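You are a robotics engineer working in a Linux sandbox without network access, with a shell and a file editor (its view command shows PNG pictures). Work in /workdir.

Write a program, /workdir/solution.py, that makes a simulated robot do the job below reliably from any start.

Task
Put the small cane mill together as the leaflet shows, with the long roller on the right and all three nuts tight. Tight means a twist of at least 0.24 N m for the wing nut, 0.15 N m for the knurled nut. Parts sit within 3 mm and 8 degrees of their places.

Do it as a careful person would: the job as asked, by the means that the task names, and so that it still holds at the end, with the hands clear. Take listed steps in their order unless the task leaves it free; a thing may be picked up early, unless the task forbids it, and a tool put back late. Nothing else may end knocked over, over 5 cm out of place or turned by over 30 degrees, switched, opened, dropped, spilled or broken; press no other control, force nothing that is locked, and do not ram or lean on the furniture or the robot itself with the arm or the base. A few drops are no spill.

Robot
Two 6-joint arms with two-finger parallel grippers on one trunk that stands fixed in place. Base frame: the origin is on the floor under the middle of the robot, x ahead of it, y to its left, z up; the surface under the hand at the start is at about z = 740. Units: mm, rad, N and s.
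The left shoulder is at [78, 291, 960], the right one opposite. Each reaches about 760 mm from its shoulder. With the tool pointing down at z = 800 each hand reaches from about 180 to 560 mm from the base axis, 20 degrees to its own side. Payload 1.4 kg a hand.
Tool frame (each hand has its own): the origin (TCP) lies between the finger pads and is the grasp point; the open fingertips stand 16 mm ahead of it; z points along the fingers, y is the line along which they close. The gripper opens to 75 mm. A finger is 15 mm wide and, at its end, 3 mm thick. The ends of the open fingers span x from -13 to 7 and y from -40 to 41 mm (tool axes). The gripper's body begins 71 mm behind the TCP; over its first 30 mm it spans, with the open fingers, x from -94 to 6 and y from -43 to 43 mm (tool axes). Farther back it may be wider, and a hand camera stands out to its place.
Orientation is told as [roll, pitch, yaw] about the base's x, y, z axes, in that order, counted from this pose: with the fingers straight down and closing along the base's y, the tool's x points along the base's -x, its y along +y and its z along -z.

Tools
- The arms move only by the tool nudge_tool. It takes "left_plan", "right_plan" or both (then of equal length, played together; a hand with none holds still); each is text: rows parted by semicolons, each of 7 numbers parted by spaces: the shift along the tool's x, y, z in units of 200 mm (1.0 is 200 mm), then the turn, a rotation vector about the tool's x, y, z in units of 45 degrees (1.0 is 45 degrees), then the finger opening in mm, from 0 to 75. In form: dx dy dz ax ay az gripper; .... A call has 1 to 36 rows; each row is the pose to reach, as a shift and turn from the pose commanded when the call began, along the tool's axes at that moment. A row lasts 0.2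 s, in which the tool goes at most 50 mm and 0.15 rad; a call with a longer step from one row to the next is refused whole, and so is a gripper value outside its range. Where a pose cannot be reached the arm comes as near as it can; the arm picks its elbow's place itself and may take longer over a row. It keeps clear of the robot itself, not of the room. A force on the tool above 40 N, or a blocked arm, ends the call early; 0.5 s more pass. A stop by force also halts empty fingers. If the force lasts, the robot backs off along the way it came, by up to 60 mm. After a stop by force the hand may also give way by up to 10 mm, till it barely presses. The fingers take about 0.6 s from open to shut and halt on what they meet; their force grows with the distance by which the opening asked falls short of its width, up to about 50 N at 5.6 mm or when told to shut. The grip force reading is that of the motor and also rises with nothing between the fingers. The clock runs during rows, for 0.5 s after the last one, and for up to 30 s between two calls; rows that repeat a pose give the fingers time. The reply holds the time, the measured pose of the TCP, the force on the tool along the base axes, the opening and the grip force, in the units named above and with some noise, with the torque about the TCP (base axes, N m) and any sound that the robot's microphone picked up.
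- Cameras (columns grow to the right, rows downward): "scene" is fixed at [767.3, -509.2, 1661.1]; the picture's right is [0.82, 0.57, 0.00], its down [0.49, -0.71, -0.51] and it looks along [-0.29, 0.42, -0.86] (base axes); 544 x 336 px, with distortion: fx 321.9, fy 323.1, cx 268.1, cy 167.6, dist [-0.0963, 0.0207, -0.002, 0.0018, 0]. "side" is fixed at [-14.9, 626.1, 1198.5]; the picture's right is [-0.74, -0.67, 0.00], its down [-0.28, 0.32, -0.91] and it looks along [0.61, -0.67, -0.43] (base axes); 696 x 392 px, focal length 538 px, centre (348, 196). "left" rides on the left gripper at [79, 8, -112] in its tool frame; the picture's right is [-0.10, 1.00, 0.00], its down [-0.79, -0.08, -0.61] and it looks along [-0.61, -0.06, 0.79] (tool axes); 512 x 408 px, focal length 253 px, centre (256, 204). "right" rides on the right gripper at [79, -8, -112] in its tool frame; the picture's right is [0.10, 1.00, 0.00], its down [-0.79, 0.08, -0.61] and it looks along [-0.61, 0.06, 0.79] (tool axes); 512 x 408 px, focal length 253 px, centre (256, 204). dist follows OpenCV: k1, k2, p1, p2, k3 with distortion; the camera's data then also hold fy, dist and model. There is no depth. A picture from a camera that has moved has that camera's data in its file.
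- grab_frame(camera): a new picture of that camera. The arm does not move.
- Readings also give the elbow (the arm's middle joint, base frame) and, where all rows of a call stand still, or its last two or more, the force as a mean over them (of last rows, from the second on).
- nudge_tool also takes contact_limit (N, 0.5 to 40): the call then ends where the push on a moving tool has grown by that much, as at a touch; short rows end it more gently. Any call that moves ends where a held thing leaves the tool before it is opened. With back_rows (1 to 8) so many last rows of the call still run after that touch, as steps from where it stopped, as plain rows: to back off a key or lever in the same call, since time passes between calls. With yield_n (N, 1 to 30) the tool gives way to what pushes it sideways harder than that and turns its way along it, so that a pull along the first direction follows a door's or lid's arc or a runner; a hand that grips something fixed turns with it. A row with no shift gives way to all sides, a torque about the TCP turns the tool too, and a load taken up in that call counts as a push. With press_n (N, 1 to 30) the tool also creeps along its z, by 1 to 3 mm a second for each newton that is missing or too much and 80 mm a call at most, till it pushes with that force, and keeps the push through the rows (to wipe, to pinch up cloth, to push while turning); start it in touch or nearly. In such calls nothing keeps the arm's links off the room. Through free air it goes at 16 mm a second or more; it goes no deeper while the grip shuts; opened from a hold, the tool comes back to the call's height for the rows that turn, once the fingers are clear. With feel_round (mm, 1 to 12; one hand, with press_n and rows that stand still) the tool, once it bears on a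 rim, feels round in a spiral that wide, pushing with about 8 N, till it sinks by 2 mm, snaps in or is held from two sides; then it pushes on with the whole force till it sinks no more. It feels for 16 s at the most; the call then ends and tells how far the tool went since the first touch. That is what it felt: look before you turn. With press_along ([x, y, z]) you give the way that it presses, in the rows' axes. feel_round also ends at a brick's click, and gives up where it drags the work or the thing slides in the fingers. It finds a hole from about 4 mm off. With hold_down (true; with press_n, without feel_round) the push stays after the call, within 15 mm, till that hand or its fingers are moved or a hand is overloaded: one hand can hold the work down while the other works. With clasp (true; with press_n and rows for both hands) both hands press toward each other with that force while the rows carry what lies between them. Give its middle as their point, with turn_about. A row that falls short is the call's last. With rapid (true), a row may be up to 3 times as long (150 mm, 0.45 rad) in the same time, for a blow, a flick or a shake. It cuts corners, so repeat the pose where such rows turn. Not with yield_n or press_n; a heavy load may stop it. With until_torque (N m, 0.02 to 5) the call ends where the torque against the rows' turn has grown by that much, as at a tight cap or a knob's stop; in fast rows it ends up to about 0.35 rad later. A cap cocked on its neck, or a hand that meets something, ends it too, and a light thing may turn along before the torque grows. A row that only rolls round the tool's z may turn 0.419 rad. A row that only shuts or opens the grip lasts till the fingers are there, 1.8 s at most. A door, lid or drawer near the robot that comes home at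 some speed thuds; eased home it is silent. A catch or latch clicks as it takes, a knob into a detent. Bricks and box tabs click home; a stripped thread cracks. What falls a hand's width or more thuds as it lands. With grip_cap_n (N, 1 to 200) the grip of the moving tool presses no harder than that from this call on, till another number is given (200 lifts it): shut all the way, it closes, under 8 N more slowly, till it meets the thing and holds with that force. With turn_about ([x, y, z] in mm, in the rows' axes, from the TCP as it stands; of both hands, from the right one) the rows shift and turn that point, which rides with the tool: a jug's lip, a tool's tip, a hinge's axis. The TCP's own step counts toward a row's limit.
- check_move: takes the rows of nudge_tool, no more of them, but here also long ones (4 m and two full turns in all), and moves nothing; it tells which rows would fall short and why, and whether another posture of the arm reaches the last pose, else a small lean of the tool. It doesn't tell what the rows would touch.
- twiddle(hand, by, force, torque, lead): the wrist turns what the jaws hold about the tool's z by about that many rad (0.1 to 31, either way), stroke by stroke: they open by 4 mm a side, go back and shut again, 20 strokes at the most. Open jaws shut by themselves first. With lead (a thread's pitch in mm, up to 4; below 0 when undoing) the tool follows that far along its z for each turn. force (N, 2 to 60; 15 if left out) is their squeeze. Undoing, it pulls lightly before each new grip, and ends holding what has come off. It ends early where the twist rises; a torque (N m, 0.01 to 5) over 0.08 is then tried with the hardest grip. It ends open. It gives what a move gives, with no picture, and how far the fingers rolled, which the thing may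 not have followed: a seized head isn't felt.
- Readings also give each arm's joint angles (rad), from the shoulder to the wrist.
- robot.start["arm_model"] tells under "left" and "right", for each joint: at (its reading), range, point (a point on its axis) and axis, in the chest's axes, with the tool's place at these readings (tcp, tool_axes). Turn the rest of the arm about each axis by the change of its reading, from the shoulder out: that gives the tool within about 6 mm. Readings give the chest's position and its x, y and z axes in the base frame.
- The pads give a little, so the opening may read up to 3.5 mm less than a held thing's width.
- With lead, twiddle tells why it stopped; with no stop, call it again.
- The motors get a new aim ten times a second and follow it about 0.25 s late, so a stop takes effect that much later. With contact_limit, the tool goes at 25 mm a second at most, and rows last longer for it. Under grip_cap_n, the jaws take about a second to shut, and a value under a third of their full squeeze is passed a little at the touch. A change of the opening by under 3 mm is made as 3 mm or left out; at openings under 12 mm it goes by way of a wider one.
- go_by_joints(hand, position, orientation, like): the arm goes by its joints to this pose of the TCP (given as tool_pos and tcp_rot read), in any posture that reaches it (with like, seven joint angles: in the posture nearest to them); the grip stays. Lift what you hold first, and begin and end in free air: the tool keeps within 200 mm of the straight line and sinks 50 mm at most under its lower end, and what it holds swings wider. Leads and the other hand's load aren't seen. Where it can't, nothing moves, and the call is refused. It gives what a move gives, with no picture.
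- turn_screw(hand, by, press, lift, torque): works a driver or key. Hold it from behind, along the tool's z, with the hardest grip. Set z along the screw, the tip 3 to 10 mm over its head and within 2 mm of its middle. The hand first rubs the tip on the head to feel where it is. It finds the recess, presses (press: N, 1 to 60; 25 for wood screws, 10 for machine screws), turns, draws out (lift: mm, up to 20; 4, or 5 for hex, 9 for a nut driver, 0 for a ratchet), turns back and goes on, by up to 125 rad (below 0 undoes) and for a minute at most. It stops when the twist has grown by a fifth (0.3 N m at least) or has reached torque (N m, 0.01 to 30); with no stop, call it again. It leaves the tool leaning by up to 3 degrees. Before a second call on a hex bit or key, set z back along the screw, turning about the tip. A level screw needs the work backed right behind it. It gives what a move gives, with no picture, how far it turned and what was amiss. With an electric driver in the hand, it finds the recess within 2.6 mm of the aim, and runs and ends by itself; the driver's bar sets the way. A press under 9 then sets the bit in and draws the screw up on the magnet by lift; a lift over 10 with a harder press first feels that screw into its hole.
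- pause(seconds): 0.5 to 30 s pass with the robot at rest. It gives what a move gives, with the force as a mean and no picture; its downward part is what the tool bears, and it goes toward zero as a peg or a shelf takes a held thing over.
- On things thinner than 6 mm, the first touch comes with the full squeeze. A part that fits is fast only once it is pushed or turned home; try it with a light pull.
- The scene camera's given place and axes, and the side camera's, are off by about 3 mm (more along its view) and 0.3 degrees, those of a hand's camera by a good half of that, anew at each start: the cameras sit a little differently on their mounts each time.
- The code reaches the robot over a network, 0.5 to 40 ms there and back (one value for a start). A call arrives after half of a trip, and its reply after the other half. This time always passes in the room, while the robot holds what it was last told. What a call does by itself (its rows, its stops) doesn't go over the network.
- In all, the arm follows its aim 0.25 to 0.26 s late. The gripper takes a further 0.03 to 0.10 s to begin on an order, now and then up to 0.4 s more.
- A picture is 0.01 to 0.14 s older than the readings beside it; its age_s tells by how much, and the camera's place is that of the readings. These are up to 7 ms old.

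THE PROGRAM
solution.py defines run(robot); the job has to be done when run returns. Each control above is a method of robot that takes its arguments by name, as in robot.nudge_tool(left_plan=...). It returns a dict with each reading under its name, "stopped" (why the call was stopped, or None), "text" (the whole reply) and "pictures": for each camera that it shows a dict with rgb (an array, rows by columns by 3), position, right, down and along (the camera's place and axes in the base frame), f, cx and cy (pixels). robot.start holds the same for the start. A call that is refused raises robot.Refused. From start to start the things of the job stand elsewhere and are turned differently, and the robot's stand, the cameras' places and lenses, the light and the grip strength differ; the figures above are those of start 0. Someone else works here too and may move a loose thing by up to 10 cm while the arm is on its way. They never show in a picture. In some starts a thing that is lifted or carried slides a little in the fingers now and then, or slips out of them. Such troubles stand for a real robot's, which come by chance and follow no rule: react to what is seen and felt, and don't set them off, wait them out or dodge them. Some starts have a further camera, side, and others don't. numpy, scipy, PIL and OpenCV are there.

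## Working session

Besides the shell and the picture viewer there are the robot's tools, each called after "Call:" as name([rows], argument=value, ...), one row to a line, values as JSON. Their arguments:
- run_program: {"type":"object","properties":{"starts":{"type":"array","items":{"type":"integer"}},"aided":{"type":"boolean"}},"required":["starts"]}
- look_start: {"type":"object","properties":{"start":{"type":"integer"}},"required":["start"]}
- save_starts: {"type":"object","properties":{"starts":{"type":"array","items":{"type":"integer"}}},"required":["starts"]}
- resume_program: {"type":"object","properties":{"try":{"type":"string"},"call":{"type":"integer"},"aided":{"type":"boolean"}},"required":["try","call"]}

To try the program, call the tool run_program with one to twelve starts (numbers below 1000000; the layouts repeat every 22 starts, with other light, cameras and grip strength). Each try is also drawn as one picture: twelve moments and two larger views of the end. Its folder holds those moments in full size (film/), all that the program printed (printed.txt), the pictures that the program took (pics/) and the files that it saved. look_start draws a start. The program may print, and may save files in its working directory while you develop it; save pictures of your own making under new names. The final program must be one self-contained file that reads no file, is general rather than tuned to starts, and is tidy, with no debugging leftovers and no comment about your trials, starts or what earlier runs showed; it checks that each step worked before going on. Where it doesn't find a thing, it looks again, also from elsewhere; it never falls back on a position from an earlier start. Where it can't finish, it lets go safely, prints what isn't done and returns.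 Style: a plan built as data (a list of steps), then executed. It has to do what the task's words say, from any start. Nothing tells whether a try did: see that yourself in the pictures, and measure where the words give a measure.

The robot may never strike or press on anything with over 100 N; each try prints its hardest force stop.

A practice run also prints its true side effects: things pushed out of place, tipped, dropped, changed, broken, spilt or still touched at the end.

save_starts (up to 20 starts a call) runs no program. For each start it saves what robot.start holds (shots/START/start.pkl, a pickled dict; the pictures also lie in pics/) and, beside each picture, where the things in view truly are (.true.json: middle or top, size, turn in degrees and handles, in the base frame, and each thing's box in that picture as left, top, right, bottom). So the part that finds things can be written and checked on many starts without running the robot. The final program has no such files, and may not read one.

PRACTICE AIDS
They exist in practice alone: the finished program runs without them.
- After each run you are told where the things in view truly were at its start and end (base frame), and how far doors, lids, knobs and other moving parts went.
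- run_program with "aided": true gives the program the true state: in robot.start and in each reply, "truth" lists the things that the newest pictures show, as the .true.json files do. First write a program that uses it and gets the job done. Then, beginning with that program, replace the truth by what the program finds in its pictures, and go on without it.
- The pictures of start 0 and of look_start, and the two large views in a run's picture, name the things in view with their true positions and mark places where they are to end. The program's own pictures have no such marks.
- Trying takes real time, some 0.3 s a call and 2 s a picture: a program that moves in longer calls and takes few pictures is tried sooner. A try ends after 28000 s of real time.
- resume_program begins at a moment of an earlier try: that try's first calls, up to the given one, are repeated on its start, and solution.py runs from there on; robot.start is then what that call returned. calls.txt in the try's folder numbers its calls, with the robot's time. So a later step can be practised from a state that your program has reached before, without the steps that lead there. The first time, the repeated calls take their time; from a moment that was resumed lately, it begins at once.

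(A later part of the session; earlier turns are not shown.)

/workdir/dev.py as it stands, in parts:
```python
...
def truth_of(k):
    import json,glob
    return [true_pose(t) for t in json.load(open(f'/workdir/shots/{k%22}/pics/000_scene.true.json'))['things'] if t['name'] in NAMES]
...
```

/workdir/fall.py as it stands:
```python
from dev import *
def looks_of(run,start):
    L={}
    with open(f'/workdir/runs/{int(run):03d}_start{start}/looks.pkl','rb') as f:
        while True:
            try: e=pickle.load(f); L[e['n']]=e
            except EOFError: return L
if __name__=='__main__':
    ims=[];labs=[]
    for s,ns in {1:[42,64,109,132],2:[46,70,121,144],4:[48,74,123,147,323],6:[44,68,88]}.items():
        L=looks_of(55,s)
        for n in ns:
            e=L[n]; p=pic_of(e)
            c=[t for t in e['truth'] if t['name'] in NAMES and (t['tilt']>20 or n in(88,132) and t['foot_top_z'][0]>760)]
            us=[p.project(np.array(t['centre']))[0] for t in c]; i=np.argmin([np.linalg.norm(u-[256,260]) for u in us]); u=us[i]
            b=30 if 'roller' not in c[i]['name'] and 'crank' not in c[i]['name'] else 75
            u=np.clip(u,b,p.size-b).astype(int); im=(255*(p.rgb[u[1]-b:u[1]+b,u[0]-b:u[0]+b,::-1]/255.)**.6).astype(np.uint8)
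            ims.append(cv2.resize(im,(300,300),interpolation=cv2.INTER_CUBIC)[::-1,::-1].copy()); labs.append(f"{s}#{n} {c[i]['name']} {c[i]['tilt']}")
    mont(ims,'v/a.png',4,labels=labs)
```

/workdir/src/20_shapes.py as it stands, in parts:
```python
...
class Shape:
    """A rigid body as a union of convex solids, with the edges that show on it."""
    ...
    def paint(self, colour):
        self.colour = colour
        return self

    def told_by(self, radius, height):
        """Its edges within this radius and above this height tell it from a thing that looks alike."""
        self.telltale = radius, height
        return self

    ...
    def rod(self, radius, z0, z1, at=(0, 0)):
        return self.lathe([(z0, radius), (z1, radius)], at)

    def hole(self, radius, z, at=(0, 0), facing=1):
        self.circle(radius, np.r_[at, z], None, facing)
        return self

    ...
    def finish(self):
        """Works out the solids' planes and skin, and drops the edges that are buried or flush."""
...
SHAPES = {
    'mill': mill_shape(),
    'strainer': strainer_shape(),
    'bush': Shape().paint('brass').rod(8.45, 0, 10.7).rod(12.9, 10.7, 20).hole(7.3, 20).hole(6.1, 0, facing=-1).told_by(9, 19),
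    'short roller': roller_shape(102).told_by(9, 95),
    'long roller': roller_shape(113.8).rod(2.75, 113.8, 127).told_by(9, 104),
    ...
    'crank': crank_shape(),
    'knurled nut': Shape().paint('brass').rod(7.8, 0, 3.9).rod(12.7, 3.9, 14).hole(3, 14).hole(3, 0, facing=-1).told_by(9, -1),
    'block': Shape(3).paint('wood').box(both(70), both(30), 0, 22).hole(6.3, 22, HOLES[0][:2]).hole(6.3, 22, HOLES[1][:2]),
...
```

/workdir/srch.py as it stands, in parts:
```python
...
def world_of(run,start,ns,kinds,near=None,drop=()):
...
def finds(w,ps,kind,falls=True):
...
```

```bash
cd /workdir && cat src/30_sight.py && cat srch1.py srch0.py srch.py | head -120
```

```text
# ------------------------------------------------------------------------------------- sight

def bench(spacing):
    """A grid of points on the part of the table that the arms can reach."""
    points = np.stack(np.meshgrid(np.arange(260, 760, spacing), np.arange(-620, 620, spacing), TABLE), -1).reshape(-1, 3)
    return points[np.hypot(points[:, 0] - 60, abs(points[:, 1]) - 300) < 740]


class Picture:
    """One picture of a hand camera, with the measurements that model fitting needs."""

    BINS = 8

    def __init__(self, data, camera):
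        self.camera, self.rgb = camera, data['rgb']
        self.focal, self.middle = data['f'], np.array([data['cx'], data['cy']]) - 0.5
        self.size = np.array(self.rgb.shape[1::-1])
        self.tones = cv2.GaussianBlur((255 * (self.rgb / 255) ** 0.6).astype(np.float32), (0, 0), 0.6)
        gx, gy = (cv2.Sobel(self.tones, -1, *order, scale=1 / 8) for order in ((1, 0), (0, 1)))
        xx, xy, yy = ((a * b).sum(2) for a, b in ((gx, gx), (gx, gy), (gy, gy)))
        power = xx + yy + 1e-3
        self.faint = max(4.0, 2.5 * float(np.sqrt(np.median(power))))
        strength = 255 * power / (power + self.faint ** 2)
        self.slopes = [np.uint8(((xx * c * c + 2 * xy * c * s + yy * s * s) / power) ** 4 * strength)
                       for a in np.arange(self.BINS) * np.pi / self.BINS for c, s in [np.float32([np.cos(a), np.sin(a)])]]
        self.tensor = cv2.GaussianBlur(np.dstack([xx, 2 * xy, yy]), (0, 0), 1.0)
        self.spreads, self.hands = {}, []
        self.fix()

    def fix(self):
        """Takes over where the camera is now believed to be."""
        self.pose = self.camera.pose
        self.eye = self.pose[:3, 3]

    def carry(self, change):
        """Goes along with a change in where the whole scene is believed to be."""
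        self.pose, self.hands = change @ self.pose, [(shape, change @ T) for shape, T in self.hands]
        self.eye = self.pose[:3, 3]
        return self

    def project(self, points):
        seen = (points - self.eye) @ self.pose[:3, :3]
        return self.focal * seen[..., :2] / np.maximum(seen[..., 2:], 1) + self.middle, seen

    def holds(self, pixels, seen, border=3):
        return (seen[..., 2] > 20) & (pixels > border).all(-1) & (pixels < self.size - 1 - border).all(-1)

    def flow(self, points):
        """The points' pixels, and how these move as the points do."""
        pixels, seen = self.project(points)
        across, along = self.pose[:3, :2].T, self.pose[:3, 2]
        return pixels, (self.focal * across - (pixels - self.middle)[:, :, None] * along) / seen[:, 2, None, None]

    def outline(self, shape, T):
        """The pixels that a shape covers."""
        mask = np.zeros(self.rgb.shape[:2], np.uint8)
        for solid in shape.solids:
            pixels, seen = self.project(apply(T, solid))
            if seen[:, 2].min() > 5:
                cv2.fillConvexPoly(mask, cv2.convexHull((pixels * 16).astype(np.int32)), 1, shift=4)
        return mask

    def colours(self, hidden):
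        """Maps of how much each pixel speaks for each colour, from -5 to 5, judged against the table's own."""
        logs = np.log(cv2.GaussianBlur(self.rgb.astype(np.float32), (0, 0), 0.7) + 6)
        tints = logs[..., [0, 2, 1]] - logs[..., 1:2] * np.float32([1, 1, 0])
        spots, seen = self.project(bench(20))
        column, row = spots[self.holds(spots, seen)].astype(int).T
        red, blue, light = np.moveaxis(tints - np.median(tints[row, column][~hidden[row, column]], 0), 2, 0)
        grey = (red > -0.2) & (red < 0.08 - 0.2 * blue) & (blue > -0.3)
        brass = (blue < -0.25) & (red > 0.05) & (red < 0.1 - 0.33 * blue)
        classes = {'green': red < -0.25, 'red': (red > 0.45) & (blue > -0.4), 'brass': brass,
                   'wood': (red > 0.08) & (red < 0.4) & ~brass, 'black': (abs(red) < 0.2) & (light < -1.05),
                   'steel': grey & (light > -1.7) & (light < np.where(blue > 0.12, 0.05, -0.4))}
        against = np.where(light > -1.2, -5, -1)
        return {name: np.int8(np.where(match, 5, against) * ~hidden) for name, match in classes.items()}

    def sample(self, chart, spots, offsets):
        """The chart's values at each spot plus each offset; zero outside the picture."""
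        lens = np.array([[self.focal, 0, self.middle[0]], [0, self.focal, self.middle[1]], [0, 0, 1]]) @ self.pose[:3, :3].T
        x, y, z = np.float32(lens @ (spots - self.eye).T)[:, None] + np.float32(lens @ offsets.T)[:, :, None]
        z = np.maximum(z, 1)
        return cv2.remap(chart, x / z, y / z, cv2.INTER_NEAREST) / np.float32(5)

    def agreement(self, pixels, normals, slack):
        """How much the pixels look like edges with their normals, give or take so many pixels."""
        if slack not in self.spreads:
            disc = cv2.getStructuringElement(cv2.MORPH_ELLIPSE, (2 * slack - 1,) * 2)
            self.spreads[slack] = np.stack([cv2.GaussianBlur(cv2.dilate(s, disc), (0, 0), 0.5 * slack) for s in self.slopes])
        bins = np.round(np.arctan2(normals[:, 1], normals[:, 0]) * self.BINS / np.pi).astype(int) % self.BINS
        spots = np.clip(pixels + 0.5, 0, self.size - 1).astype(np.int32)
        return self.spreads[slack][bins, spots[..., 1], spots[..., 0]].mean(-1) / 255

    def nearest_edges(self, pixels, normals, reach):
        """The offset along each normal to the likeliest edge, and how clear that edge is."""
        offsets = np.arange(-reach - 1, reach + 1.01, 0.5)
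        line = 0
        for step in (-1, 0, 1):
            spots = (pixels + step * normals[:, ::-1] * [1, -1])[:, None] + offsets[:, None] * normals[:, None]
            line = line + cv2.remap(self.tones, spots.astype(np.float32), None, cv2.INTER_CUBIC,
                                    borderMode=cv2.BORDER_REPLICATE) / 3
        slope, offsets = np.linalg.norm(line[:, 2:] - line[:, :-2], axis=2), offsets[2:-2]
        trio = slope[:, :-2], slope[:, 1:-1], slope[:, 2:]
        score = ((trio[1] > trio[0]) & (trio[1] >= trio[2])) * np.sqrt(trio[1]) * np.exp(-(offsets / reach) ** 2)
        rows, best = np.arange(len(pixels)), score.argmax(1)
        a, b, c = (part[rows, best] for part in trio)
        peak = score[rows, best] > 0
        found = offsets[best] + peak * 0.25 * (c - a) / np.maximum(2 * b - a - c, 1e-6)
        tensor = cv2.remap(self.tensor, np.float32(pixels + found[:, None] * normals)[None], None, cv2.INTER_LINEAR)[0]
        straight = (tensor * normals[:, [0, 0, 1]] * normals[:, [0, 1, 1]]).sum(1) / (tensor[:, 0] + tensor[:, 2] + 1e-3)
        return found, peak * np.minimum(straight / 0.9, 1) ** 3 * b ** 4 / (b ** 4 + self.faint ** 4)


Fit = namedtuple('Fit', 'pose spread share telltale count')


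class Fitter:
    """Fits the edges of one shape to one picture; screens are the (shape, pose) that may hide it."""

    MOST = 260
    SIZE_ERROR = 0.4

    def __init__(self, picture, shape, screens):
        self.picture, self.shape, self.screens = picture, shape, screens
        self.random = np.random.default_rng(0)

    def unhidden(self, T, points):
        """The indices of those of the shape's points that nothing hides."""
        keep = np.flatnonzero(~self.shape.hides(points, apply(inverse(T), self.picture.eye)))
        for shape, S in self.screens:
            back = inverse(S)
            keep = keep[~shape.hides(apply(back @ T, points[keep]), apply(back, self.picture.eye), 0.8)]
        return keep

    def greenness(self, T):
        """How much of the shape's place in the picture has the mill's colour."""
        skin = self.shape.skin
        pixels, seen = self.picture.project(apply(T, skin[self.unhidden(T, skin)]))
        column, row = pixels[self.picture.holds(pixels, seen)].astype(int).T
        red, green, _ = self.picture.rgb[row, column].T
        return (red + 4.0 < 0.75 * green).sum() / max(1, len(red))

    def visible(self, T):
        """The edge points in plain view at this pose, about evenly spread over the picture."""
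        picture, eye = self.picture, apply(inverse(T), self.picture.eye)
        points, tangents = self.shape.edges(eye)
        pixels, seen = picture.project(apply(T, points))
        stride = self.shape.spacing * picture.focal / np.maximum(seen[:, 2], 1)
        stride *= np.linalg.norm(np.cross(tangents, unit(points - eye)), axis=1)
        weight = np.cumsum(np.minimum(stride / 1.5, 1) * picture.holds(pixels, seen))
        keep = np.flatnonzero(np.diff(np.floor(weight * min(1, 3 * self.MOST / weight.max(initial=1))), prepend=0))
        keep = keep[self.unhidden(T, points[keep])]
        keep = keep[np.linspace(0, len(keep) - 1, min(len(keep), self.MOST)).astype(int)]
        return points[keep], tangents[keep]

    def linearise(self, T, points, tangents):
        """Pixels, edge normals, and how the pixels move with a small change of the pose."""
        pixels, flow = self.picture.flow(apply(T, points))
        flow = flow @ T[:3, :3]
        normals = unit(np.einsum('nij,nj->ni', flow, tangents))[:, ::-1] * [1, -1]
        return pixels, normals, np.concatenate([flow, np.cross(points[:, None], flow)], 2)

    def fit(self, guess, spread, widest=np.inf):
        """The likeliest pose near the guess, whose error has this covariance; None if too little shows.

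        The search keeps within about the widest number of pixels.
        """
        root, z = np.linalg.cholesky(spread), np.zeros(6)

        def at(z):
            change = root @ z
            return guess @ pose(change[:3], rot(change[3:]))

        edges = self.visible(guess)
        for slack, sweep in ((4, widest), (2, 5), (1, 2)):
            if len(edges[0]) < 25:
                return None
            pixels, normals, motion = self.linearise(at(z), *(part[::2] for part in edges))
            motion = motion @ root
            power, ways = np.linalg.eigh(np.einsum('nij,nik->jk', motion, motion) / len(motion))
            if power[-1] > (0.5 * slack) ** 2:
                draws = self.random.normal(size=(int(min(4000, 300 + 400 * power[-1] / slack ** 2)), 6))
                draws[0] = 0
                draws = draws / np.sqrt(1 / 1.4 ** 2 + np.maximum(power, 0) / sweep ** 2) @ ways.T
                moved = pixels + (draws @ motion.reshape(-1, 6).T).reshape(len(draws), -1, 2)
                score = self.picture.agreement(moved, normals, slack) - 0.003 * ((z + draws) ** 2).sum(1)
                z = z + draws[score.argmax()]
                edges = self.visible(at(z))
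        if len(edges[0]) < 25:
            return None
        for reach in (3, 2, 2):
            pixels, normals, motion = self.linearise(at(z), *edges)
            offsets, clear = self.picture.nearest_edges(pixels, normals, reach)
            rows = np.einsum('ni,nij->nj', normals, motion)
            swell = ((edges[0] - self.shape.centre) * rows[:, :3]).sum(1) * self.SIZE_ERROR / self.shape.radius
            rows, step = np.c_[rows @ root, swell], np.zeros(7)
            for scale in (reach / 2, reach / 3, reach / 4, reach / 4):
                weights = clear / (1 + ((offsets - rows @ step) / scale) ** 2) * 4 / (1 + len(rows) / 80)
                information = np.eye(7) + rows.T @ (rows * weights[:, None])
                step = np.linalg.solve(information, rows.T @ (weights * offsets) - np.r_[z, 0])
            z = z + step[:6]
        matches = clear * np.exp(-((offsets - rows @ step) / 0.8) ** 2)
        telling = (np.hypot(*edges[0].T[:2]) < self.shape.telltale[0]) & (edges[0][:, 2] > self.shape.telltale[1])
        return Fit(at(z), root @ np.linalg.inv(information)[:6, :6] @ root.T, matches.mean() - 0.002 * z @ z,
                   (matches[telling].sum() + 1) / (telling.sum() + 3), len(rows))


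from srch import *
C=[(1,42,'strainer',90),(1,64,'bush',180),(1,86,'bush',180),(1,109,'short roller',90),(2,46,'strainer',180),(2,70,'bush',68),(2,96,'bush',180),(2,121,'short roller',96),(2,144,'long roller',109),(4,48,'strainer',180),(4,74,'bush',68),(4,100,'bush',180),(4,123,'short roller',95),(4,323,'crank',89),(6,44,'strainer',90),(6,68,'bush',68)]
for s,n,k,t in C:
    if sys.argv[1:] and k not in sys.argv[1:]: continue
    w,ps,es=world_of(55,s,[n],[]); t0=time.time(); o=finds(w,ps,k)
    print(s,n,k,t,[(x['centre'],x['tilt']) for x in es[0]['truth'] if NAMES.get(x['name'])==k and x['tilt']>20],'%.1fs'%(time.time()-t0)); show(o,k,3)
from srch import *
import glob,re
KINDS=[s.details[0].kind for s in PLAN if s.action is fit_part]
R=[(42,s) for s in(8,9,11,19)]+[(51,s) for s in(10,12,13)]+[(53,s) for s in(15,16,17)]+[(55,s) for s in(1,2,4,6)]+[(29,s) for s in(0,3,5,7)]
for run,s in R[int(sys.argv[1])::2]:
    L=looks_of(run,s); ns=[n for n in L if n<23 and 'mill' in dict(L[n]['things']) and len(L[n]['things'])==1]
    w,ps,es=world_of(run,s,ns,[]); w.lost=[Thing(w.belief,k) for k in KINDS]; t0=time.time()
    T=w.mill.pose; w.things=[]; m=w.find_mill(ps[0].__class__(dict(rgb=ps[0].rgb,f=ps[0].focal,cx=ps[0].middle[0]+.5,cy=ps[0].middle[1]+.5),w.right.camera)) if 0 else None
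    w.things=[w.mill]; w.search(ps); tr=truth_of(s); E=[]
    for t in w.things[1:]:
        if t.kind in('rest','block'): continue
        E.append((t.kind,min(((t.position-T[:3,3]) for k,T in tr if k==t.kind),key=np.linalg.norm)))
    med=np.median([e for k,e in E],0)
    print(run,s,len(ns),'%.0fs'%(time.time()-t0),'lost',[t.kind for t in w.lost],[(k,(e-med).round(0)) for k,e in E if np.linalg.norm(e-med)>6],flush=True)
from fall import *
def world_of(run,start,ns,kinds,near=None,drop=()):
    L=looks_of(run,start); w=World(Fake(pickle.load(open(f'shots/{start%40}/start.pkl','rb'))),[])
    es=[L[n] for n in ns]; M=dict(es[-1]['things'])['mill']
    for k,T in es[-1]['things']:
        if k not in drop: w.admit(getattr(w,k) if k in('mill','rest','block') else Thing(w.belief,k),None,T,[0]*6)
    ps=[]
    for e in es:
        p=pic_of(e); p.hands=[(SHAPES[a],b) for a,b in e['hands']]; ps.append(p.carry(M@inverse(dict(e['things'])['mill'])))
    return w,ps,es
def finds(w,ps,kind,falls=True):
    ch=w.charts(ps); out=[]
    for lie in lies(kind,falls):
        for v,g in w.votes(kind,lie,ps,ch):
            old=STANCES[kind]; STANCES[kind]=old._replace(share=0.1); S=[]; oa=np.average
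            def av(*a): r=oa(*a); S.append(r); return r
            np.average=av; f=w.judge(kind,v,g,ps); np.average=oa; STANCES[kind]=old
            if f: out.append((f.merit,S[-1][0],S[-1][1],v,lean_of(lie)/DEG,lie[2,3],f.pose))
    return sorted(out,key=lambda x:-x[0])
def show(out,kind,n=5):
    for m,s,t,v,l,h,T in out[:n]: print('   merit %.2f share %.2f tell %.2f vote %.2f lie %3.0f h%2.0f lean %3.0f at %s dir %.0f'%(m,s,t,v,l,h,lean_of(T)/DEG,apply(T,SHAPES[kind].heart).round(0),np.arctan2(T[1,2],T[0,2])/DEG if .3<lean_of(T)<2.8 else yaw_of(T)/DEG))
if __name__=='__main__':
    L=looks_of(53,14); ns=[n for n in L if 5<n<23]; print(ns)
    w,ps,es=world_of(53,14,ns,[]); show(finds(w,ps,'plate'),'plate'); print([t for t in es[-1]['truth'] if 'plate' in t['name']], [T[:3,3] for k,T in truth_of(14) if k=='plate'])
```

```bash
cd /workdir && cat > kn2.py <<'E'
from srch import *
NEW=SHAPES['knurled nut']; OLD=Shape().paint('brass').rod(12.7, 0.7, 14).hole(3, 14).told_by(9, 13).finish()
R=[(42,s) for s in(8,9,11,19)]+[(51,s) for s in(10,12,13)]+[(53,s) for s in(15,16,17)]+[(55,s) for s in(1,2,4,6)]+[(29,s) for s in(0,3,5,7)]+[(66,s) for s in range(44,50)]+[(70,50),(70,53)]
for run,s in R[int(sys.argv[1])::2]:
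    try: L=looks_of(run,s)
    except Exception as e: print(run,s,'none'); continue
    ns=[n for n in L if n<23 and 'mill' in dict(L[n]['things']) and len(L[n]['things'])==1]
    if not ns: print(run,s,'no ns'); continue
    w,ps,es=world_of(run,s,ns,[]); tr=[(k,T) for k,T in truth_of(s) if k in('bush','knurled nut')]
    rows={}
    for name,kind,shape in (('bush','bush',None),('old','knurled nut',OLD),('new','knurled nut',NEW)):
        if shape: SHAPES['knurled nut']=shape
        o=finds(w,ps,kind,False)
        rows[name]=[max([(x[0],x[1]) for x in o if np.linalg.norm((x[-1]-T)[:2,3])<22],default=(0,0)) for k,T in tr]
    i=[k for k,T in tr].index('knurled nut'); b=[j for j in range(3) if j!=i]
    def margin(n): return min(rows[n][i][0]+rows['bush'][j][0]-rows[n][j][0]-rows['bush'][i][0] for j in b)
    print(run,s,'margin old %.2f new %.2f | share old %.2f new %.2f'%(margin('old'),margin('new'),rows['old'][i][1],rows['new'][i][1]),flush=True)
E
(python3 kn2.py 0 > /tmp/k0.txt 2>&1 & python3 kn2.py 1 > /tmp/k1.txt 2>&1; wait); cat /tmp/k0.txt /tmp/k1.txt
```

```text
42 8 margin old 0.63 new 0.72 | share old 0.69 new 0.80
42 11 margin old 0.69 new 0.70 | share old 0.76 new 0.81
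51 10 margin old 0.58 new 0.67 | share old 0.66 new 0.75
51 13 margin old 0.32 new 0.44 | share old 0.66 new 0.78
53 16 margin old 0.75 new 0.70 | share old 0.68 new 0.77
55 1 margin old 0.66 new 0.71 | share old 0.64 new 0.76
55 4 margin old 0.40 new 0.50 | share old 0.64 new 0.76
29 0 margin old 0.67 new 0.72 | share old 0.76 new 0.87
29 5 margin old 0.73 new 0.75 | share old 0.72 new 0.82
66 44 margin old 0.63 new 0.67 | share old 0.71 new 0.82
66 46 margin old 0.48 new 0.46 | share old 0.57 new 0.71
66 48 margin old 0.60 new 0.58 | share old 0.68 new 0.80
70 50 margin old 0.76 new 0.74 | share old 0.73 new 0.85
42 9 margin old 0.46 new 0.50 | share old 0.69 new 0.79
42 19 margin old 0.76 new 0.79 | share old 0.75 new 0.82
51 12 margin old 0.70 new 0.75 | share old 0.74 new 0.83
53 15 margin old 0.44 new 0.61 | share old 0.60 new 0.77
53 17 margin old 0.64 new 0.64 | share old 0.66 new 0.75
55 2 margin old 0.45 new 0.52 | share old 0.62 new 0.78
55 6 margin old 0.78 new 0.90 | share old 0.74 new 0.84
29 3 margin old 0.41 new 0.51 | share old 0.65 new 0.75
29 7 margin old 0.13 new 0.24 | share old 0.59 new 0.76
66 45 margin old 0.59 new 0.70 | share old 0.68 new 0.79
66 47 margin old 0.66 new 0.73 | share old 0.70 new 0.81
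66 49 margin old 0.61 new 0.69 | share old 0.60 new 0.72
70 53 margin old 0.47 new 0.61 | share old 0.72 new 0.84
```

```bash
cd /workdir && cat src/50_arm.py && cat src/40_belief.py && cat full.py && ls shots | wc -l
```

```text
# -------------------------------------------------------------------------------------- arms

class Arm(Frame):
    """One arm: moves it in spite of its soft, sticky joints, and estimates where its tool truly is.

    The true pose is the read one with constant joint offsets, a misplaced foot, and a stray
    error that changes with the posture.
    """

    STIFFNESS = np.array([80.0, 80, 80, 10, 10, 10])
    FRICTION = np.array([0.007, 0.013, 0.016, 0.017, 0.017, 0.014])
    SAG = np.array([0, -0.004, -0.003, 0, 0, 0])
    FLEX = 1 / 12
    STRAY = np.array([4, 4, 4, 0.008, 0.008, 0.008])
    RUN_UP = np.array([0.016, -0.036, -0.033, 0.06, 0.042, 0.037])
    JOINTS = [0, 1, 3, 4, 5, 6]

    def __init__(self, robot, belief, side):
        self.robot, self.belief, self.side, self.linkage = robot, belief, side, Linkage(side)
        self.errors = np.zeros(18)
        self.slot = belief.enrol(self, [*[0.02] * 3, *[0.045] * 3, *[8] * 3, *[0.01] * 3, *self.STRAY])
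        self.partner, self.held, self.width, self.origin, self.weight = None, None, 0.0, None, 0.0
        self.trail, self.doubt, self.eased_at = np.array([0, 0, 0.003, -0.009, 0, 0]), np.zeros((7, 7)), np.zeros(6)
        self.fingers = [Thing(belief, kind, self) for kind in ('finger -', 'finger +')]
        self.parts = [*self.fingers, Thing(belief, 'palm', self), Thing(belief, 'camera', self)]
        self.read(robot.start)
        self.aim, self.seen_at, self.seen_lead, self.grip = self.q, self.q, 0, self.opening
        data = robot.start['pictures'][side]
        axes = Rotation.from_matrix(np.transpose([data['right'], data['down'], data['along']])).as_matrix()
        mount = inverse(self.linkage.forward(self.q)) @ pose(data['position'], axes)
        self.camera = Frame(belief, self, mount, [1.8] * 3 + [0.003] * 3)

    def read(self, reply):
        def value(name):
            return np.array(reply[f'{self.side}_{name}'], float)

        axes = Rotation.from_euler('xyz', value('tcp_rot')).as_matrix() @ FINGERS_DOWN
        self.q = self.linkage.solve(pose(value('tool_pos'), axes))
        self.opening, self.force, self.moment = float(value('opening')), value('force'), value('moment')
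        for finger, side in zip(self.fingers, both(0.5)):
            finger.local = pose((0, side * self.opening, 0))

    # where the tool truly is

    def fade(self, q):
        """How much of the stray error that was last seen still holds at this posture."""
        return np.exp(-np.linalg.norm(q - self.seen_at) ** 2 / 2)

    def true_pose(self, q):
        offsets, foot, stray = self.errors.reshape(3, 6)
        T, stray = self.linkage.forward(q + offsets), stray * self.fade(q)
        position = T[:3, 3] + foot[:3] + np.cross(foot[3:], T[:3, 3] - self.linkage.foot) + stray[:3]
        return pose(position, rot(foot[3:] + stray[3:]) @ T[:3, :3])

    @property
    def bent(self):
        """The joint angles with the links' flexing taken off."""
        return self.q - self.FLEX * (self.aim - self.q)

    @property
    def pose(self):
        return self.true_pose(self.bent)

    def jacobian(self):
        T, points, axes = self.linkage.chain(self.q + self.errors[:6])
        J = np.zeros((6, Belief.SIZE))
        J[:, self.slot] = np.hstack([twists(axes, points), adjoint(pose(self.linkage.foot)), adjoint(pose(T[:3, 3]))])
        return J

    def correct(self, change):
        self.errors = self.errors + change

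    def catch_up(self):
        """Lets the stray error grow uncertain by the way that the arm has gone since."""
        slot, fade = slice(self.slot.stop - 6, self.slot.stop), self.fade(self.bent)
        self.errors[12:] *= fade
        self.belief.transform(slot, fade * np.eye(Belief.SIZE)[slot])
        change = 2 * np.linalg.norm(self.bent - self.seen_at) + 3 * np.linalg.norm(self.aim - self.q - self.seen_lead)
        self.belief.loosen(slot, self.STRAY * min(1.2, 0.08 + change))
        self.seen_at, self.seen_lead = self.bent, self.aim - self.q

    def posture(self, T):
        """The joint angles to be read when the tool truly stands at this pose."""
        asked = T
        for _ in range(3):
            q = self.linkage.solve(asked) - self.errors[:6]
            asked = self.linkage.forward(q + self.errors[:6]) @ inverse(self.true_pose(q)) @ T
        return self.linkage.solve(asked) - self.errors[:6]

    # moving

    def effort(self, force=(0, 0, 0), torque=(0, 0, 0), point=None, q=None):
        """How far the joints' aims must lead for the tool to exert this force and torque."""
        q = self.q if q is None else q
        J = self.linkage.jacobian(q, self.linkage.forward(q)[:3, 3] + (0 if point is None else point - self.position))
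        return (J[:3].T @ force / 1000 + J[3:].T @ torque) / self.STIFFNESS

    def plan(self, rows):
        """Rows of joint aims and openings, as the robot wants them told."""
        turn, lines = np.zeros(3), []
        for aim, grip in rows:
            shift, spin = self.way_to(aim).reshape(2, 3)
            turn = spin - 2 * np.pi * unit(spin) * (np.linalg.norm(spin - turn) > np.pi)
            lines.append(' '.join(f'{value:.6f}' for value in (*shift / 200, *turn / (np.pi / 4), np.clip(grip, 0, 75))))
        return {self.side + '_plan': ';'.join(lines)}

    def way_to(self, aim):
        return difference(self.linkage.forward(self.aim), self.linkage.forward(aim))

    def send(self, aims, grips=None, **options):
        """Plays the joint aims as rows, with one opening for all or one for each; tells why it was stopped."""
        rows, last = [], self.aim
        for aim, grip in zip(Linkage.within(aims), np.broadcast_to(self.grip if grips is None else grips, len(aims))):
            step = difference(self.linkage.forward(last), self.linkage.forward(aim))
            count = int(max(np.linalg.norm(step[:3]) / 42, np.linalg.norm(step[3:]) / 0.14)) + 1
            rows.extend((row, grip) for row in np.linspace(last, aim, count + 1)[1:])
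            last = aim
        while rows:
            batch = list(itertools.takewhile(lambda row: np.linalg.norm(self.way_to(row[0])[3:]) < 2.8, rows[:36]))
            reply, rows = self.robot.nudge_tool(**self.plan(batch), **options), rows[len(batch):]
            self.aim, self.grip = batch[-1]
            self.read(reply)
            self.partner.read(reply)
            if reply['stopped'] or any('out of reach' in key for key in reply):
                far_short = abs(self.aim - self.q).max() > 0.08
                self.jump(self.q)
                self.partner.jump(self.partner.aim)
                if reply['stopped'] or far_short:
                    return reply['stopped'] or 'out of reach'
        return None

    def jump(self, q):
        """Goes by the joints, which also makes the commanded pose known again: a stop resets it for both arms."""
        T, like = self.linkage.forward(q), np.zeros(7)
        like[self.JOINTS], self.aim = q, q
        angles = Rotation.from_matrix(T[:3, :3] @ FINGERS_DOWN).as_euler('xyz')
        self.read(self.robot.go_by_joints(hand=self.side, position=T[:3, 3].tolist(), orientation=angles.tolist(),
                                          like=like.tolist()))

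    def lead(self, q, way):
        """The aim that drags the joints through this posture, each in its way from -1 to 1."""
        load = self.effort(self.weight * UP, q=q)
        friction = self.FRICTION + 0.15 * abs(load) + 3 * abs(self.effort(UP, q=q)) * SHOULDER
        return q + self.SAG + load + way * friction

    def leads(self, postures, push=0):
        """The aims that take the joints from the first posture through the others, pushing down with this force."""
        ways = np.clip(np.diff(postures, axis=0) / 0.001, -1, 1)
        return [self.lead(q, way) + self.effort(-push * UP, q=q) for q, way in zip(postures[1:], ways)]

    def move(self, aims, grips=None):
        stop = self.send(aims, grips)
        if stop:
            raise Trouble(f'the {self.side} arm was stopped: {stop}')

    def follow(self, postures, grips=None):
        """Goes through the postures, one for each row, and comes to rest with slack joints."""
        aims = self.leads([self.q, *postures])
        self.move(aims + aims[-1:] + [self.lead(postures[-1], 0)], grips and grips + grips[-1:] * 2)

    def drag(self, poses, push=0, **options):
        """Goes from the first true pose through the others and stays tense; tells why it was stopped."""
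        aims = self.leads([self.posture(T) for T in poses], push)
        return self.send(aims + aims[-1:], **options)

    def line(self, start, goal, pace):
        """Postures along the straight way between two true poses, this many millimetres apart."""
        step = difference(start, goal)
        count = int(max(np.linalg.norm(step[:3]), 280 * np.linalg.norm(step[3:])) / pace) + 2
        return [self.posture(between(start, goal, share)) for share in np.linspace(0, 1, count + 1)[1:]]

    def glide(self, goal, pace=6):
        self.follow(self.line(self.pose, goal, pace))

    def lift(self, height):
        """Goes straight up by at least about this much."""
        goal, sag = shifted(self.pose, height * UP), 0
        for _ in range(3):
            self.glide(shifted(goal, sag * UP), 4)
            sag += goal[2, 3] - self.position[2]
            if goal[2, 3] - self.position[2] < 6:
                return
        raise Trouble(f'the {self.side} hand does not come up')

    def bear(self, weight):
        """Takes a load on or off."""
        self.weight = weight
        self.doubt[6], self.doubt[:, 6] = 0, 0
        self.doubt[6, 6] = (0.2 * weight) ** 2

    def slack(self):
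        """The aim at which the joints push on nothing."""
        return self.lead(self.bent + self.FLEX * (self.lead(self.q, 0) - self.q), 0)

    def relax(self):
        for _ in range(1 + (abs(self.aim - self.slack()).max() > 0.08)):
            self.move(np.linspace(self.aim, self.slack(), 3)[1:])

    def swoop(self, point):
        """How a point in the hand moves for each millimetre that the shoulder alone raises it, and that turn."""
        way = self.linkage.jacobian(self.q, point - self.position + self.linkage.forward(self.q)[:3, 3])[:3, 1]
        return way / way[2], SHOULDER / way[2]

    def dip(self, depth, point):
        """Lowers a point in the hand by the shoulder alone, so that no other joint slips."""
        start = self.aim + self.lead(self.q, SHOULDER) - self.lead(self.q, 0)
        aims = list(np.linspace(start, start - depth * self.swoop(point)[1], int(depth / 2) + 2))
        self.move(aims + aims[-1:])

    def press(self, force, point):
        """Pushes straight down at this point, then goes slack; tells why it was stopped."""
        aim = self.lead(self.q, SHOULDER) + self.effort(-force * UP, point=point)
        stop = self.send([*np.linspace(self.aim, aim, 3 + int(force / 8))[1:], aim, aim])
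        self.relax()
        return stop

    def ease(self, goal):
        """Comes down on a true pose precisely: from a little above, every joint always turning the same way."""
        q = self.posture(goal)
        q = q + self.FLEX * (self.lead(q, 0) - q)
        back = self.RUN_UP.copy()
        J = self.linkage.jacobian(q, goal[:3, 3])[:2]
        back[4] *= -np.sign(J[:, 4] @ J[:, 0])
        way = -np.sign(back)
        start = [self.lead(each, np.sign(q + back - self.q)) for each in np.linspace(self.q, q + back, 3)[1:]]
        final = [self.lead(q + share * back, way) + self.trail for share in np.linspace(1, 0, 5)]
        self.move(start + start[-1:] + final + final[-1:] * 3 + [self.lead(q, 0)])
        self.adapt(q)

    def adapt(self, q):
        """Learns from how far an easing missed this posture how the joints trail and what the load weighs."""
        self.doubt[:6, :6] += np.eye(6) * min(0.003, 0.0009 + 0.005 * np.linalg.norm(q - self.eased_at)) ** 2
        causes = np.c_[np.eye(6), self.effort(UP)]
        gain = self.doubt @ causes.T @ np.linalg.inv(causes @ self.doubt @ causes.T + 0.003 ** 2 * np.eye(6))
        miss = q - self.q
        change = gain @ miss / max(1, abs(miss).max() / 0.012)
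        self.trail, self.weight = np.clip(self.trail + change[:6], -0.02, 0.02), self.weight + change[6]
        self.doubt, self.eased_at = self.doubt - gain @ causes @ self.doubt, q

        self.move([self.aim] * 2, opening)

    def release(self, opening):
        """Goes slack, so that nothing is flicked away, and opens the fingers."""
        slack = self.slack()
        if self.send([(self.aim + slack) / 2, *[slack] * 4], [self.grip] * 3 + [opening] * 2):
            self.set_grip(opening)


# ------------------------------------------------------------------------------------ belief

class Belief:
    """A Kalman filter over the errors of all frames."""

    SIZE = 200

    def __init__(self):
        self.spread = np.zeros((self.SIZE, self.SIZE))
        self.frames, self.used = [], 0

    def enrol(self, frame, sigmas):
        slot = slice(self.used, self.used + len(sigmas))
        self.used = slot.stop
        self.frames.append(frame)
        self.forget(slot, sigmas)
        return slot

    def forget(self, slot, sigmas):
        self.spread[slot], self.spread[:, slot] = 0, 0
        self.loosen(slot, sigmas)

    def loosen(self, slot, sigmas):
        """Adds errors of these sizes or, given a matrix, along its columns."""
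        root = np.diag(sigmas) if np.ndim(sigmas) == 1 else sigmas
        self.spread[slot, slot] += root @ root.T

    def transform(self, slot, rows):
        """The errors in this slot become these combinations of all errors."""
        self.spread[slot] = rows @ self.spread
        self.spread[:, slot] = self.spread @ rows.T

    def relation(self, frame, other):
        """How the errors move one frame against another (or the room), in the first one's axes."""
        return adjoint(inverse(frame.pose)) @ (frame.jacobian() - (other.jacobian() if other else 0))

    def observe(self, frame, other, relative, before, after):
        """Takes in a frame's pose against another, whose covariance a measurement shrank from before to after."""
        gain = np.linalg.solve(before, self.relation(frame, other) @ self.spread).T
        self.spread -= gain @ (before - after) @ gain.T
        self.spread = (self.spread + self.spread.T) / 2
        start = inverse(other.pose) @ frame.pose
        miss = difference(start, relative)
        goal = self.relation(frame, other) @ gain @ miss
        for _ in range(3):
            change = gain @ miss
            for each in self.frames:
                each.correct(change[each.slot])
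            miss = goal - difference(start, inverse(other.pose) @ frame.pose)


def difference(A, B):
    """The shift and turn from pose A to pose B, in A's axes."""
    D = inverse(A) @ B
    return np.r_[D[:3, 3], rotvec(D)]


class Frame:
    """An uncertain pose that rides on a parent frame, or stands in the room."""

    def __init__(self, belief, parent, local, sigmas):
        self.belief, self.parent, self.local = belief, parent, local
        self.slot = belief.enrol(self, sigmas)

    @property
    def pose(self):
        return self.parent.pose @ self.local if self.parent else self.local

    @property
    def position(self):
        return self.pose[:3, 3]

    def jacobian(self):
        J = self.parent.jacobian() if self.parent else np.zeros((6, Belief.SIZE))
        J[:, self.slot] += adjoint(self.pose)
        return J

    def correct(self, change):
        self.local = self.local @ pose(change[:3], rot(change[3:]))

    def put(self, parent, local, sigmas):
        self.parent, self.local = parent, local
        self.belief.forget(self.slot, sigmas)

    def hand_to(self, parent, sigmas):
        """From now on it rides on another parent; the change jolts it by so much."""
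        self.belief.transform(self.slot, self.belief.relation(self, parent))
        self.parent, self.local = parent, inverse(parent.pose) @ self.pose if parent else self.pose
        self.belief.loosen(self.slot, sigmas)


class Thing(Frame):
    """A body with a shape, the seat that it is meant for, and how many pictures in a row have missed it."""

    def __init__(self, belief, kind, parent=None, local=np.eye(4), sigmas=(0,) * 6):
        super().__init__(belief, parent, local, sigmas)
        self.kind, self.shape, self.seat, self.misses = kind, SHAPES[kind], None, 0


import sys; sys.path.insert(0,'/workdir')
from harness import *
def run(robot): go(robot)
40
```

```bash
cd /workdir && cat src/70_routes.py && cat src/00_head.py && cat sheet.py && grep -n "" runs/072_start62/calls.txt | sed -n '780,836p' | awk -F: '{printf "%s; ", $2}'
```

```text
# ------------------------------------------------------------------------------------ routes

def grip_pose(point, heading, tilt):
    """The tool's pose with the middle of its fingertips at this point."""
    R = tool_axes(heading, tilt)
    return pose(point - R @ NIB, R)


def bearing(arm, point):
    return np.arctan2(*(point - arm.linkage.foot)[1::-1])


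def strain(arm, T):
    """How awkward this tool pose is for the arm; infinite if it is out of reach or meets the robot's body."""
    q = arm.linkage.solve(shifted(T, -arm.errors[6:9])) - arm.errors[:6]
    ends = np.minimum(q - Linkage.LOW, Linkage.HIGH - q)
    if arm.linkage.room(q) < 0.08 or (apply(T, [(92, 0, -128), (-100, 0, -150)])[:, 0] < [190, 245]).any():
        return np.inf
    return (max(0, 1.15 - q[2]) / 0.25) ** 2 + ((np.maximum(0.25 - ends, 0) / 0.15) ** 2).sum() + 0.3 * (q[4] - QUARTER) ** 2


def hand_parts(arm, opening):
    return [(part.shape, pose((0, side * opening, 0))) for part, side in zip(arm.parts, (-0.5, 0.5, 0, 0))]


class Room:
    """Tells how far a hand, and what it holds, stays from everything else."""

    REACH = 40.0
    LEAST = np.array([[-0.4, -0.4, 5, 5], [-0.3, -0.3, 4, 4]])
    COMFORT = np.array([[12, 12, 28, 28], [0, 0, 14, 14]])

    def __init__(self, world, arm, opening=None, ignore=None, alone=False):
        self.parts = hand_parts(arm, opening or arm.opening)
        if arm.held and arm.held is not ignore:
            self.parts.append((arm.held.shape, arm.held.local))
        others = [] if alone else arm.partner.parts
        self.bodies = [(thing.shape, inverse(thing.pose)) for thing in world.things + others
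                       if thing is not arm.held and thing is not ignore]

    def reserve(self, arm, opening, T):
        """Keeps free the place that another hand will take at this pose."""
        self.bodies += [(shape, inverse(T @ local)) for shape, local in hand_parts(arm, opening)]

    def gap(self, part, P):
        least = self.REACH
        for shape, back in self.bodies:
            if np.linalg.norm(apply(back @ P, part.centre) - shape.centre) < shape.radius + part.radius + least:
                least = min(least, shape.gap(apply(back @ P, part.skin), max(least, 0)))
        return least

    def gaps(self, T):
        """The free space round each of the hand's parts, and half its height, with the tool at this pose."""
        placed = [(part, T @ local) for part, local in self.parts]
        return np.array([[self.gap(part, P) for part, P in placed],
                         [((part.skin @ P[2, :3]).min() + P[2, 3] - TABLE) / 2 for part, P in placed]])

    def crowding(self, T):
        gaps = self.gaps(T)[:, :4]
        return np.inf if (gaps < self.LEAST).any() else ((np.maximum(self.COMFORT - gaps, 0) / 7) ** 2).sum()


def ranked(options, extra):
    """The (cost, choice) pairs, cheapest first, once each choice's extra cost is added; that is worked out only as needed."""
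    queue = sorted((cost, index, False, choice) for index, (cost, choice) in enumerate(options))
    while queue and queue[0][0] < np.inf:
        cost, index, complete, choice = heapq.heappop(queue)
        if complete:
            yield cost, choice
        else:
            heapq.heappush(queue, (cost + extra(choice), index, True, choice))


def cheapest(options, extra):
    return next(ranked(options, extra), (np.inf, None))


def stride(arm, a, b, pace):
    """Postures from a to b, at most about this many millimetres apart and closer at both ends."""
    step = difference(arm.linkage.forward(a), arm.linkage.forward(b))
    count = int(1.5 * max(np.linalg.norm(step[:3]), 250 * np.linalg.norm(step[3:]), 200 * abs(b - a).max()) / pace) + 1
    return [a + (b - a) * (1 - np.cos(angle)) / 2 for angle in np.linspace(0, np.pi, count + 1)[1:]]


def raised(arm, q, level):
    """A posture with the tool lifted to this height, and drawn in as far as that takes."""
    T = arm.true_pose(q)
    if level < T[2, 3] + 5:
        return q
    inward = unit((arm.linkage.foot - T[:3, 3]) * [1, 1, 0])
    postures = [arm.posture(shifted(T, (level - T[2, 3]) * UP + way * inward)) for way in range(0, 150, 10)]
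    return Linkage.within(next((each for each in postures if each[2] > min(q[2], 0.75)), postures[-1]), 0.07)


def backed_off(arm, q):
    """A posture with the tool drawn back along the fingers and out to the arm's own side."""
    T = arm.true_pose(q)
    return Linkage.within(arm.posture(shifted(T, -50 * T[:3, 2] + [0, -50 * arm.linkage.sign, 0])), 0.07)


def feasible(world, arm, postures, afterwards=()):
    """Asks the robot whether the arm can go through these postures, and the other arm then through those."""
    other = arm.partner
    postures = postures[::-1][::1 + len(postures) // 30][::-1]
    plans = arm.plan((q, arm.grip) for q in postures + postures[-1:] * len(afterwards))
    if afterwards:
        plans.update(other.plan((q, other.grip) for q in [other.aim] * len(postures) + afterwards))
    return not any('fall short' in key for key in world.robot.check_move(**plans))


def route(world, arm, goal, opening, afterwards):
    """The lowest way to a true pose that keeps clear of everything: the postures on the way up, and those after."""
    rooms, start, end = (Room(world, arm), Room(world, arm, opening)), arm.q, arm.posture(goal)
    ends = [(T[:3, 3], room.gaps(T)) for room, T in zip(rooms, (arm.pose, goal))]
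    home = arm.posture(parking(arm))

    def postures(corners, pace):
        return [q for a, b in zip(corners, corners[1:]) if a is not b for q in stride(arm, a, b, pace)]

    def squeeze(legs):
        worst = 0
        for room, q in ((room, q) for room, leg in zip(rooms, legs) for q in postures(leg, 22)):
            T = arm.true_pose(q)
            needed = np.min([gaps + 0.25 * np.linalg.norm(T[:3, 3] - at) - 3 for at, gaps in ends], 0)
            worst = max(worst, (np.minimum(needed, 22) - room.gaps(T)).max())
            if worst > 12:
                return np.inf
        return worst

    low, ways = min(at[2] for at, _ in ends), []
    for out, back in ((start, end), (backed_off(arm, start), end), (start, backed_off(arm, end))):
        for level, via in itertools.product(np.arange(low, max(low, 1080) + 1, 25), ([], [home])):
            cost, top = 0.01 * (level - low) + 3 * len(via) + 4 * (out is not start or back is not end), raised(arm, out, level)
            ways.append((cost, ([start, out, top], [top, *via, raised(arm, back, level), back, end])))
    for _, legs in itertools.islice(ranked(ways, squeeze), 8 if afterwards else 24):
        up, onward = (postures(leg, 30) for leg in legs)
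        if feasible(world, arm, up + onward, afterwards):
            return up, onward
    return None


def go_to_any(world, arm, choices, opening=None, afterwards=()):
    """Goes to the first of the (cost, pose) pairs to which there is a way; tells whether there was one."""
    for _, goal in itertools.islice(choices, 8):
        way = route(world, arm, goal, opening, afterwards)
        if way:
            arm.follow(way[0] + way[1], [arm.grip] * len(way[0]) + [opening or arm.grip] * len(way[1]))
            return True
    return False


def travel(world, arm, goal, opening=None):
    if not go_to_any(world, arm, [(0, goal)], opening):
        raise Trouble(f'no free way for the {arm.side} arm')


def parking(arm):
    return pose((300, -380 * arm.linkage.sign, 1020), tool_axes(0, 0))


def parked(arm):
    return np.linalg.norm(arm.position - parking(arm)[:3, 3]) < 40


def park(world, arm):
    if arm is not world.steadying and not arm.held and not parked(arm):
        travel(world, arm, parking(arm), 75)
        arm.jump(arm.aim)


def clear_hands(world):
    for arm in world.arms:
        park(world, arm)


def overlook(world, arm, point, side=0, height=220):
    """Brings this arm's camera over a point, which then shows clear of the fingers."""
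    options, room = [], Room(world, arm, 75)
    for turn, tilt, extra in itertools.product(range(-60, 61, 20), range(-12, 55, 6), (0, 40, 80)):
        R = tool_axes(bearing(arm, point) + turn * DEG, tilt * DEG)
        sight, eye = R @ [-0.34, 0, 0.94], R @ arm.camera.local[:3, 3]
        T = pose(point + sight * (eye[2] + height + extra) / sight[2] - eye, R)
        options.append((strain(arm, T) + abs(tilt - abs(side) / 2) / 15 + abs(turn - side) / 20 + extra / 40, T))
    return go_to_any(world, arm, ranked(options, lambda T: 0 if room.gaps(T).min() > 22 else np.inf), 75)


def watch(world, arm, point, depth=0):
    """Brings this arm's camera to where it sees the point well, while the other hand may go down by the depth."""
    other = arm.partner
    room, across = Room(world, arm, 75), unit(point - other.camera.position)
    screens = list(room.bodies)
    for rise in (-depth, 35):
        room.reserve(other, other.opening + GAPE, shifted(other.pose, rise * UP))
    ring = point + np.array([(12 * np.cos(a), 12 * np.sin(a), 3) for a in np.arange(8) * np.pi / 4])

    def view(T):
        eye = apply(T, arm.camera.local[:3, 3])
        hidden = sum(shape.hides(apply(back, ring), apply(back, eye), 2) for shape, back in screens) > 0
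        least = min(room.gaps(T).min(), room.REACH)
        wrists = (each.linkage.chain(q)[1][3:5] for each, q in ((arm, arm.posture(T)), (other, other.q)))
        apart = cdist(*wrists).min()
        return np.inf if least < 18 or apart < 150 else 6 * hidden.mean() + (room.REACH - least) / 8 + max(0, 210 - apart) / 20

    options = []
    for turn, tilt, ahead in itertools.product(range(-75, 76, 15), range(0, 61, 12), (80, 110, 140, 180)):
        R = tool_axes(bearing(arm, point) + turn * DEG, tilt * DEG)
        T = pose(point - ahead * R[:, 2], R)
        alike = unit(point - apply(T, arm.camera.local[:3, 3])) @ across
        options.append((strain(arm, T) / 2 + ahead / 50 + 5 * alike ** 2 + abs(tilt - 30) / 30, T))
    closer = np.array([-8, 8 * other.linkage.sign, 0])
    afterwards = [other.posture(shifted(other.pose, closer + rise * UP)) for rise in (0, 30, -depth)]
    return go_to_any(world, arm, ranked(options, view), 75, afterwards)


"""Assemble the small cane mill with two soft arms and their hand cameras.

The arms' readings are several millimetres and degrees off, so everything is placed by sight:
edge models of the mill, its parts and the fingers are fitted to the hand cameras' pictures, and
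one Kalman filter holds where the things and the hands are.  The job itself is the list PLAN at
the end of this file.  Units are mm, rad, N and s; torques are in N m.
"""
import functools
import heapq
import itertools
from collections import Counter, namedtuple

import cv2
import numpy as np
from scipy.optimize import linear_sum_assignment
from scipy.spatial import ConvexHull
from scipy.spatial.distance import cdist
from scipy.spatial.transform import Rotation

TABLE = 740.0
UP = np.array([0.0, 0.0, 1.0])
FINGERS_DOWN = np.diag([-1.0, 1.0, -1.0])
NIB = np.array([1.5, 0, 15.8])
SHOULDER = np.eye(6)[1]
QUARTER = np.pi / 2
DEG = np.pi / 180


class Trouble(Exception):
    """A step did not work out."""


import sys,glob,os,cv2,numpy as np
d=sys.argv[1]; ns=[int(a) for a in sys.argv[2:]]
calls=[int(l.split()[0]) for l in open(f'/workdir/runs/{d}/calls.txt') if 'grab_frame' in l]
fs=sorted((int(os.path.basename(p).split('_')[0]),p) for p in glob.glob(f'/workdir/runs/{d}/pics/*.png'))
fs=dict(zip(calls,[p for n,p in fs if n]))
ims=[]
for n in ns:
    n=min(fs,key=lambda c:abs(c-n)); im=cv2.imread(fs[n])
    im=(255*(im/255)**0.75).astype(np.uint8)
    cv2.putText(im,'#%d '%n+fs[n].split('_')[-1][:-4],(4,18),0,0.6,(0,255,255),2); ims.append(im)
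while len(ims)%3: ims.append(ims[0]*0)
cv2.imwrite('/workdir/v/a.png',np.vstack([np.hstack(ims[i:i+3]) for i in range(0,len(ims),3)]))
780 1501.6 s nudge_tool; 781 1501.6 s grab_frame; 782 1502.8 s nudge_tool; 783 1502.8 s grab_frame; 784 1505.9 s nudge_tool; 785 1505.9 s grab_frame; 786 1507.2 s check_move; 787 1515.0 s nudge_tool; 788 1516.3 s nudge_tool; 789 1516.3 s grab_frame; 790 1519.4 s nudge_tool; 791 1519.8 s check_move; 792 1525.1 s nudge_tool; 793 1525.1 s grab_frame; 794 1525.3 s grab_frame; 795 1528.5 s nudge_tool; 796 1531.7 s nudge_tool; 797 1531.7 s grab_frame; 798 1531.8 s grab_frame; 799 1534.1 s nudge_tool; 800 1535.6 s nudge_tool; 801 1537.3 s nudge_tool; 802 1538.7 s nudge_tool; 803 1539.6 s nudge_tool; 804 1539.6 s grab_frame; 805 1539.7 s grab_frame; 806 1541.6 s nudge_tool; 807 1544.1 s nudge_tool; 808 1544.1 s grab_frame; 809 1544.3 s grab_frame; 810 1544.8 s check_move; 811 1550.1 s nudge_tool; 812 1550.8 s go_by_joints; 813 1551.7 s check_move; 814 1557.2 s nudge_tool; 815 1557.2 s grab_frame; 816 1558.4 s check_move; 817 1559.7 s nudge_tool; 818 1559.7 s grab_frame; 819 1561.4 s nudge_tool; 820 1564.3 s nudge_tool; 821 1564.3 s grab_frame; 822 1565.6 s nudge_tool; 823 1565.6 s grab_frame; 824 1568.7 s nudge_tool; 825 1568.7 s grab_frame; 826 1569.7 s check_move; 827 1572.0 s nudge_tool; 828 1572.7 s go_by_joints; 829 1573.4 s go_by_joints; 830 1575.2 s nudge_tool; 831 1575.5 s check_move; 832 1578.9 s nudge_tool; 833 1579.6 s go_by_joints; 834 1579.8 s check_move; 835 1582.3 s nudge_tool; 836 1582.3 s grab_frame; 
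```

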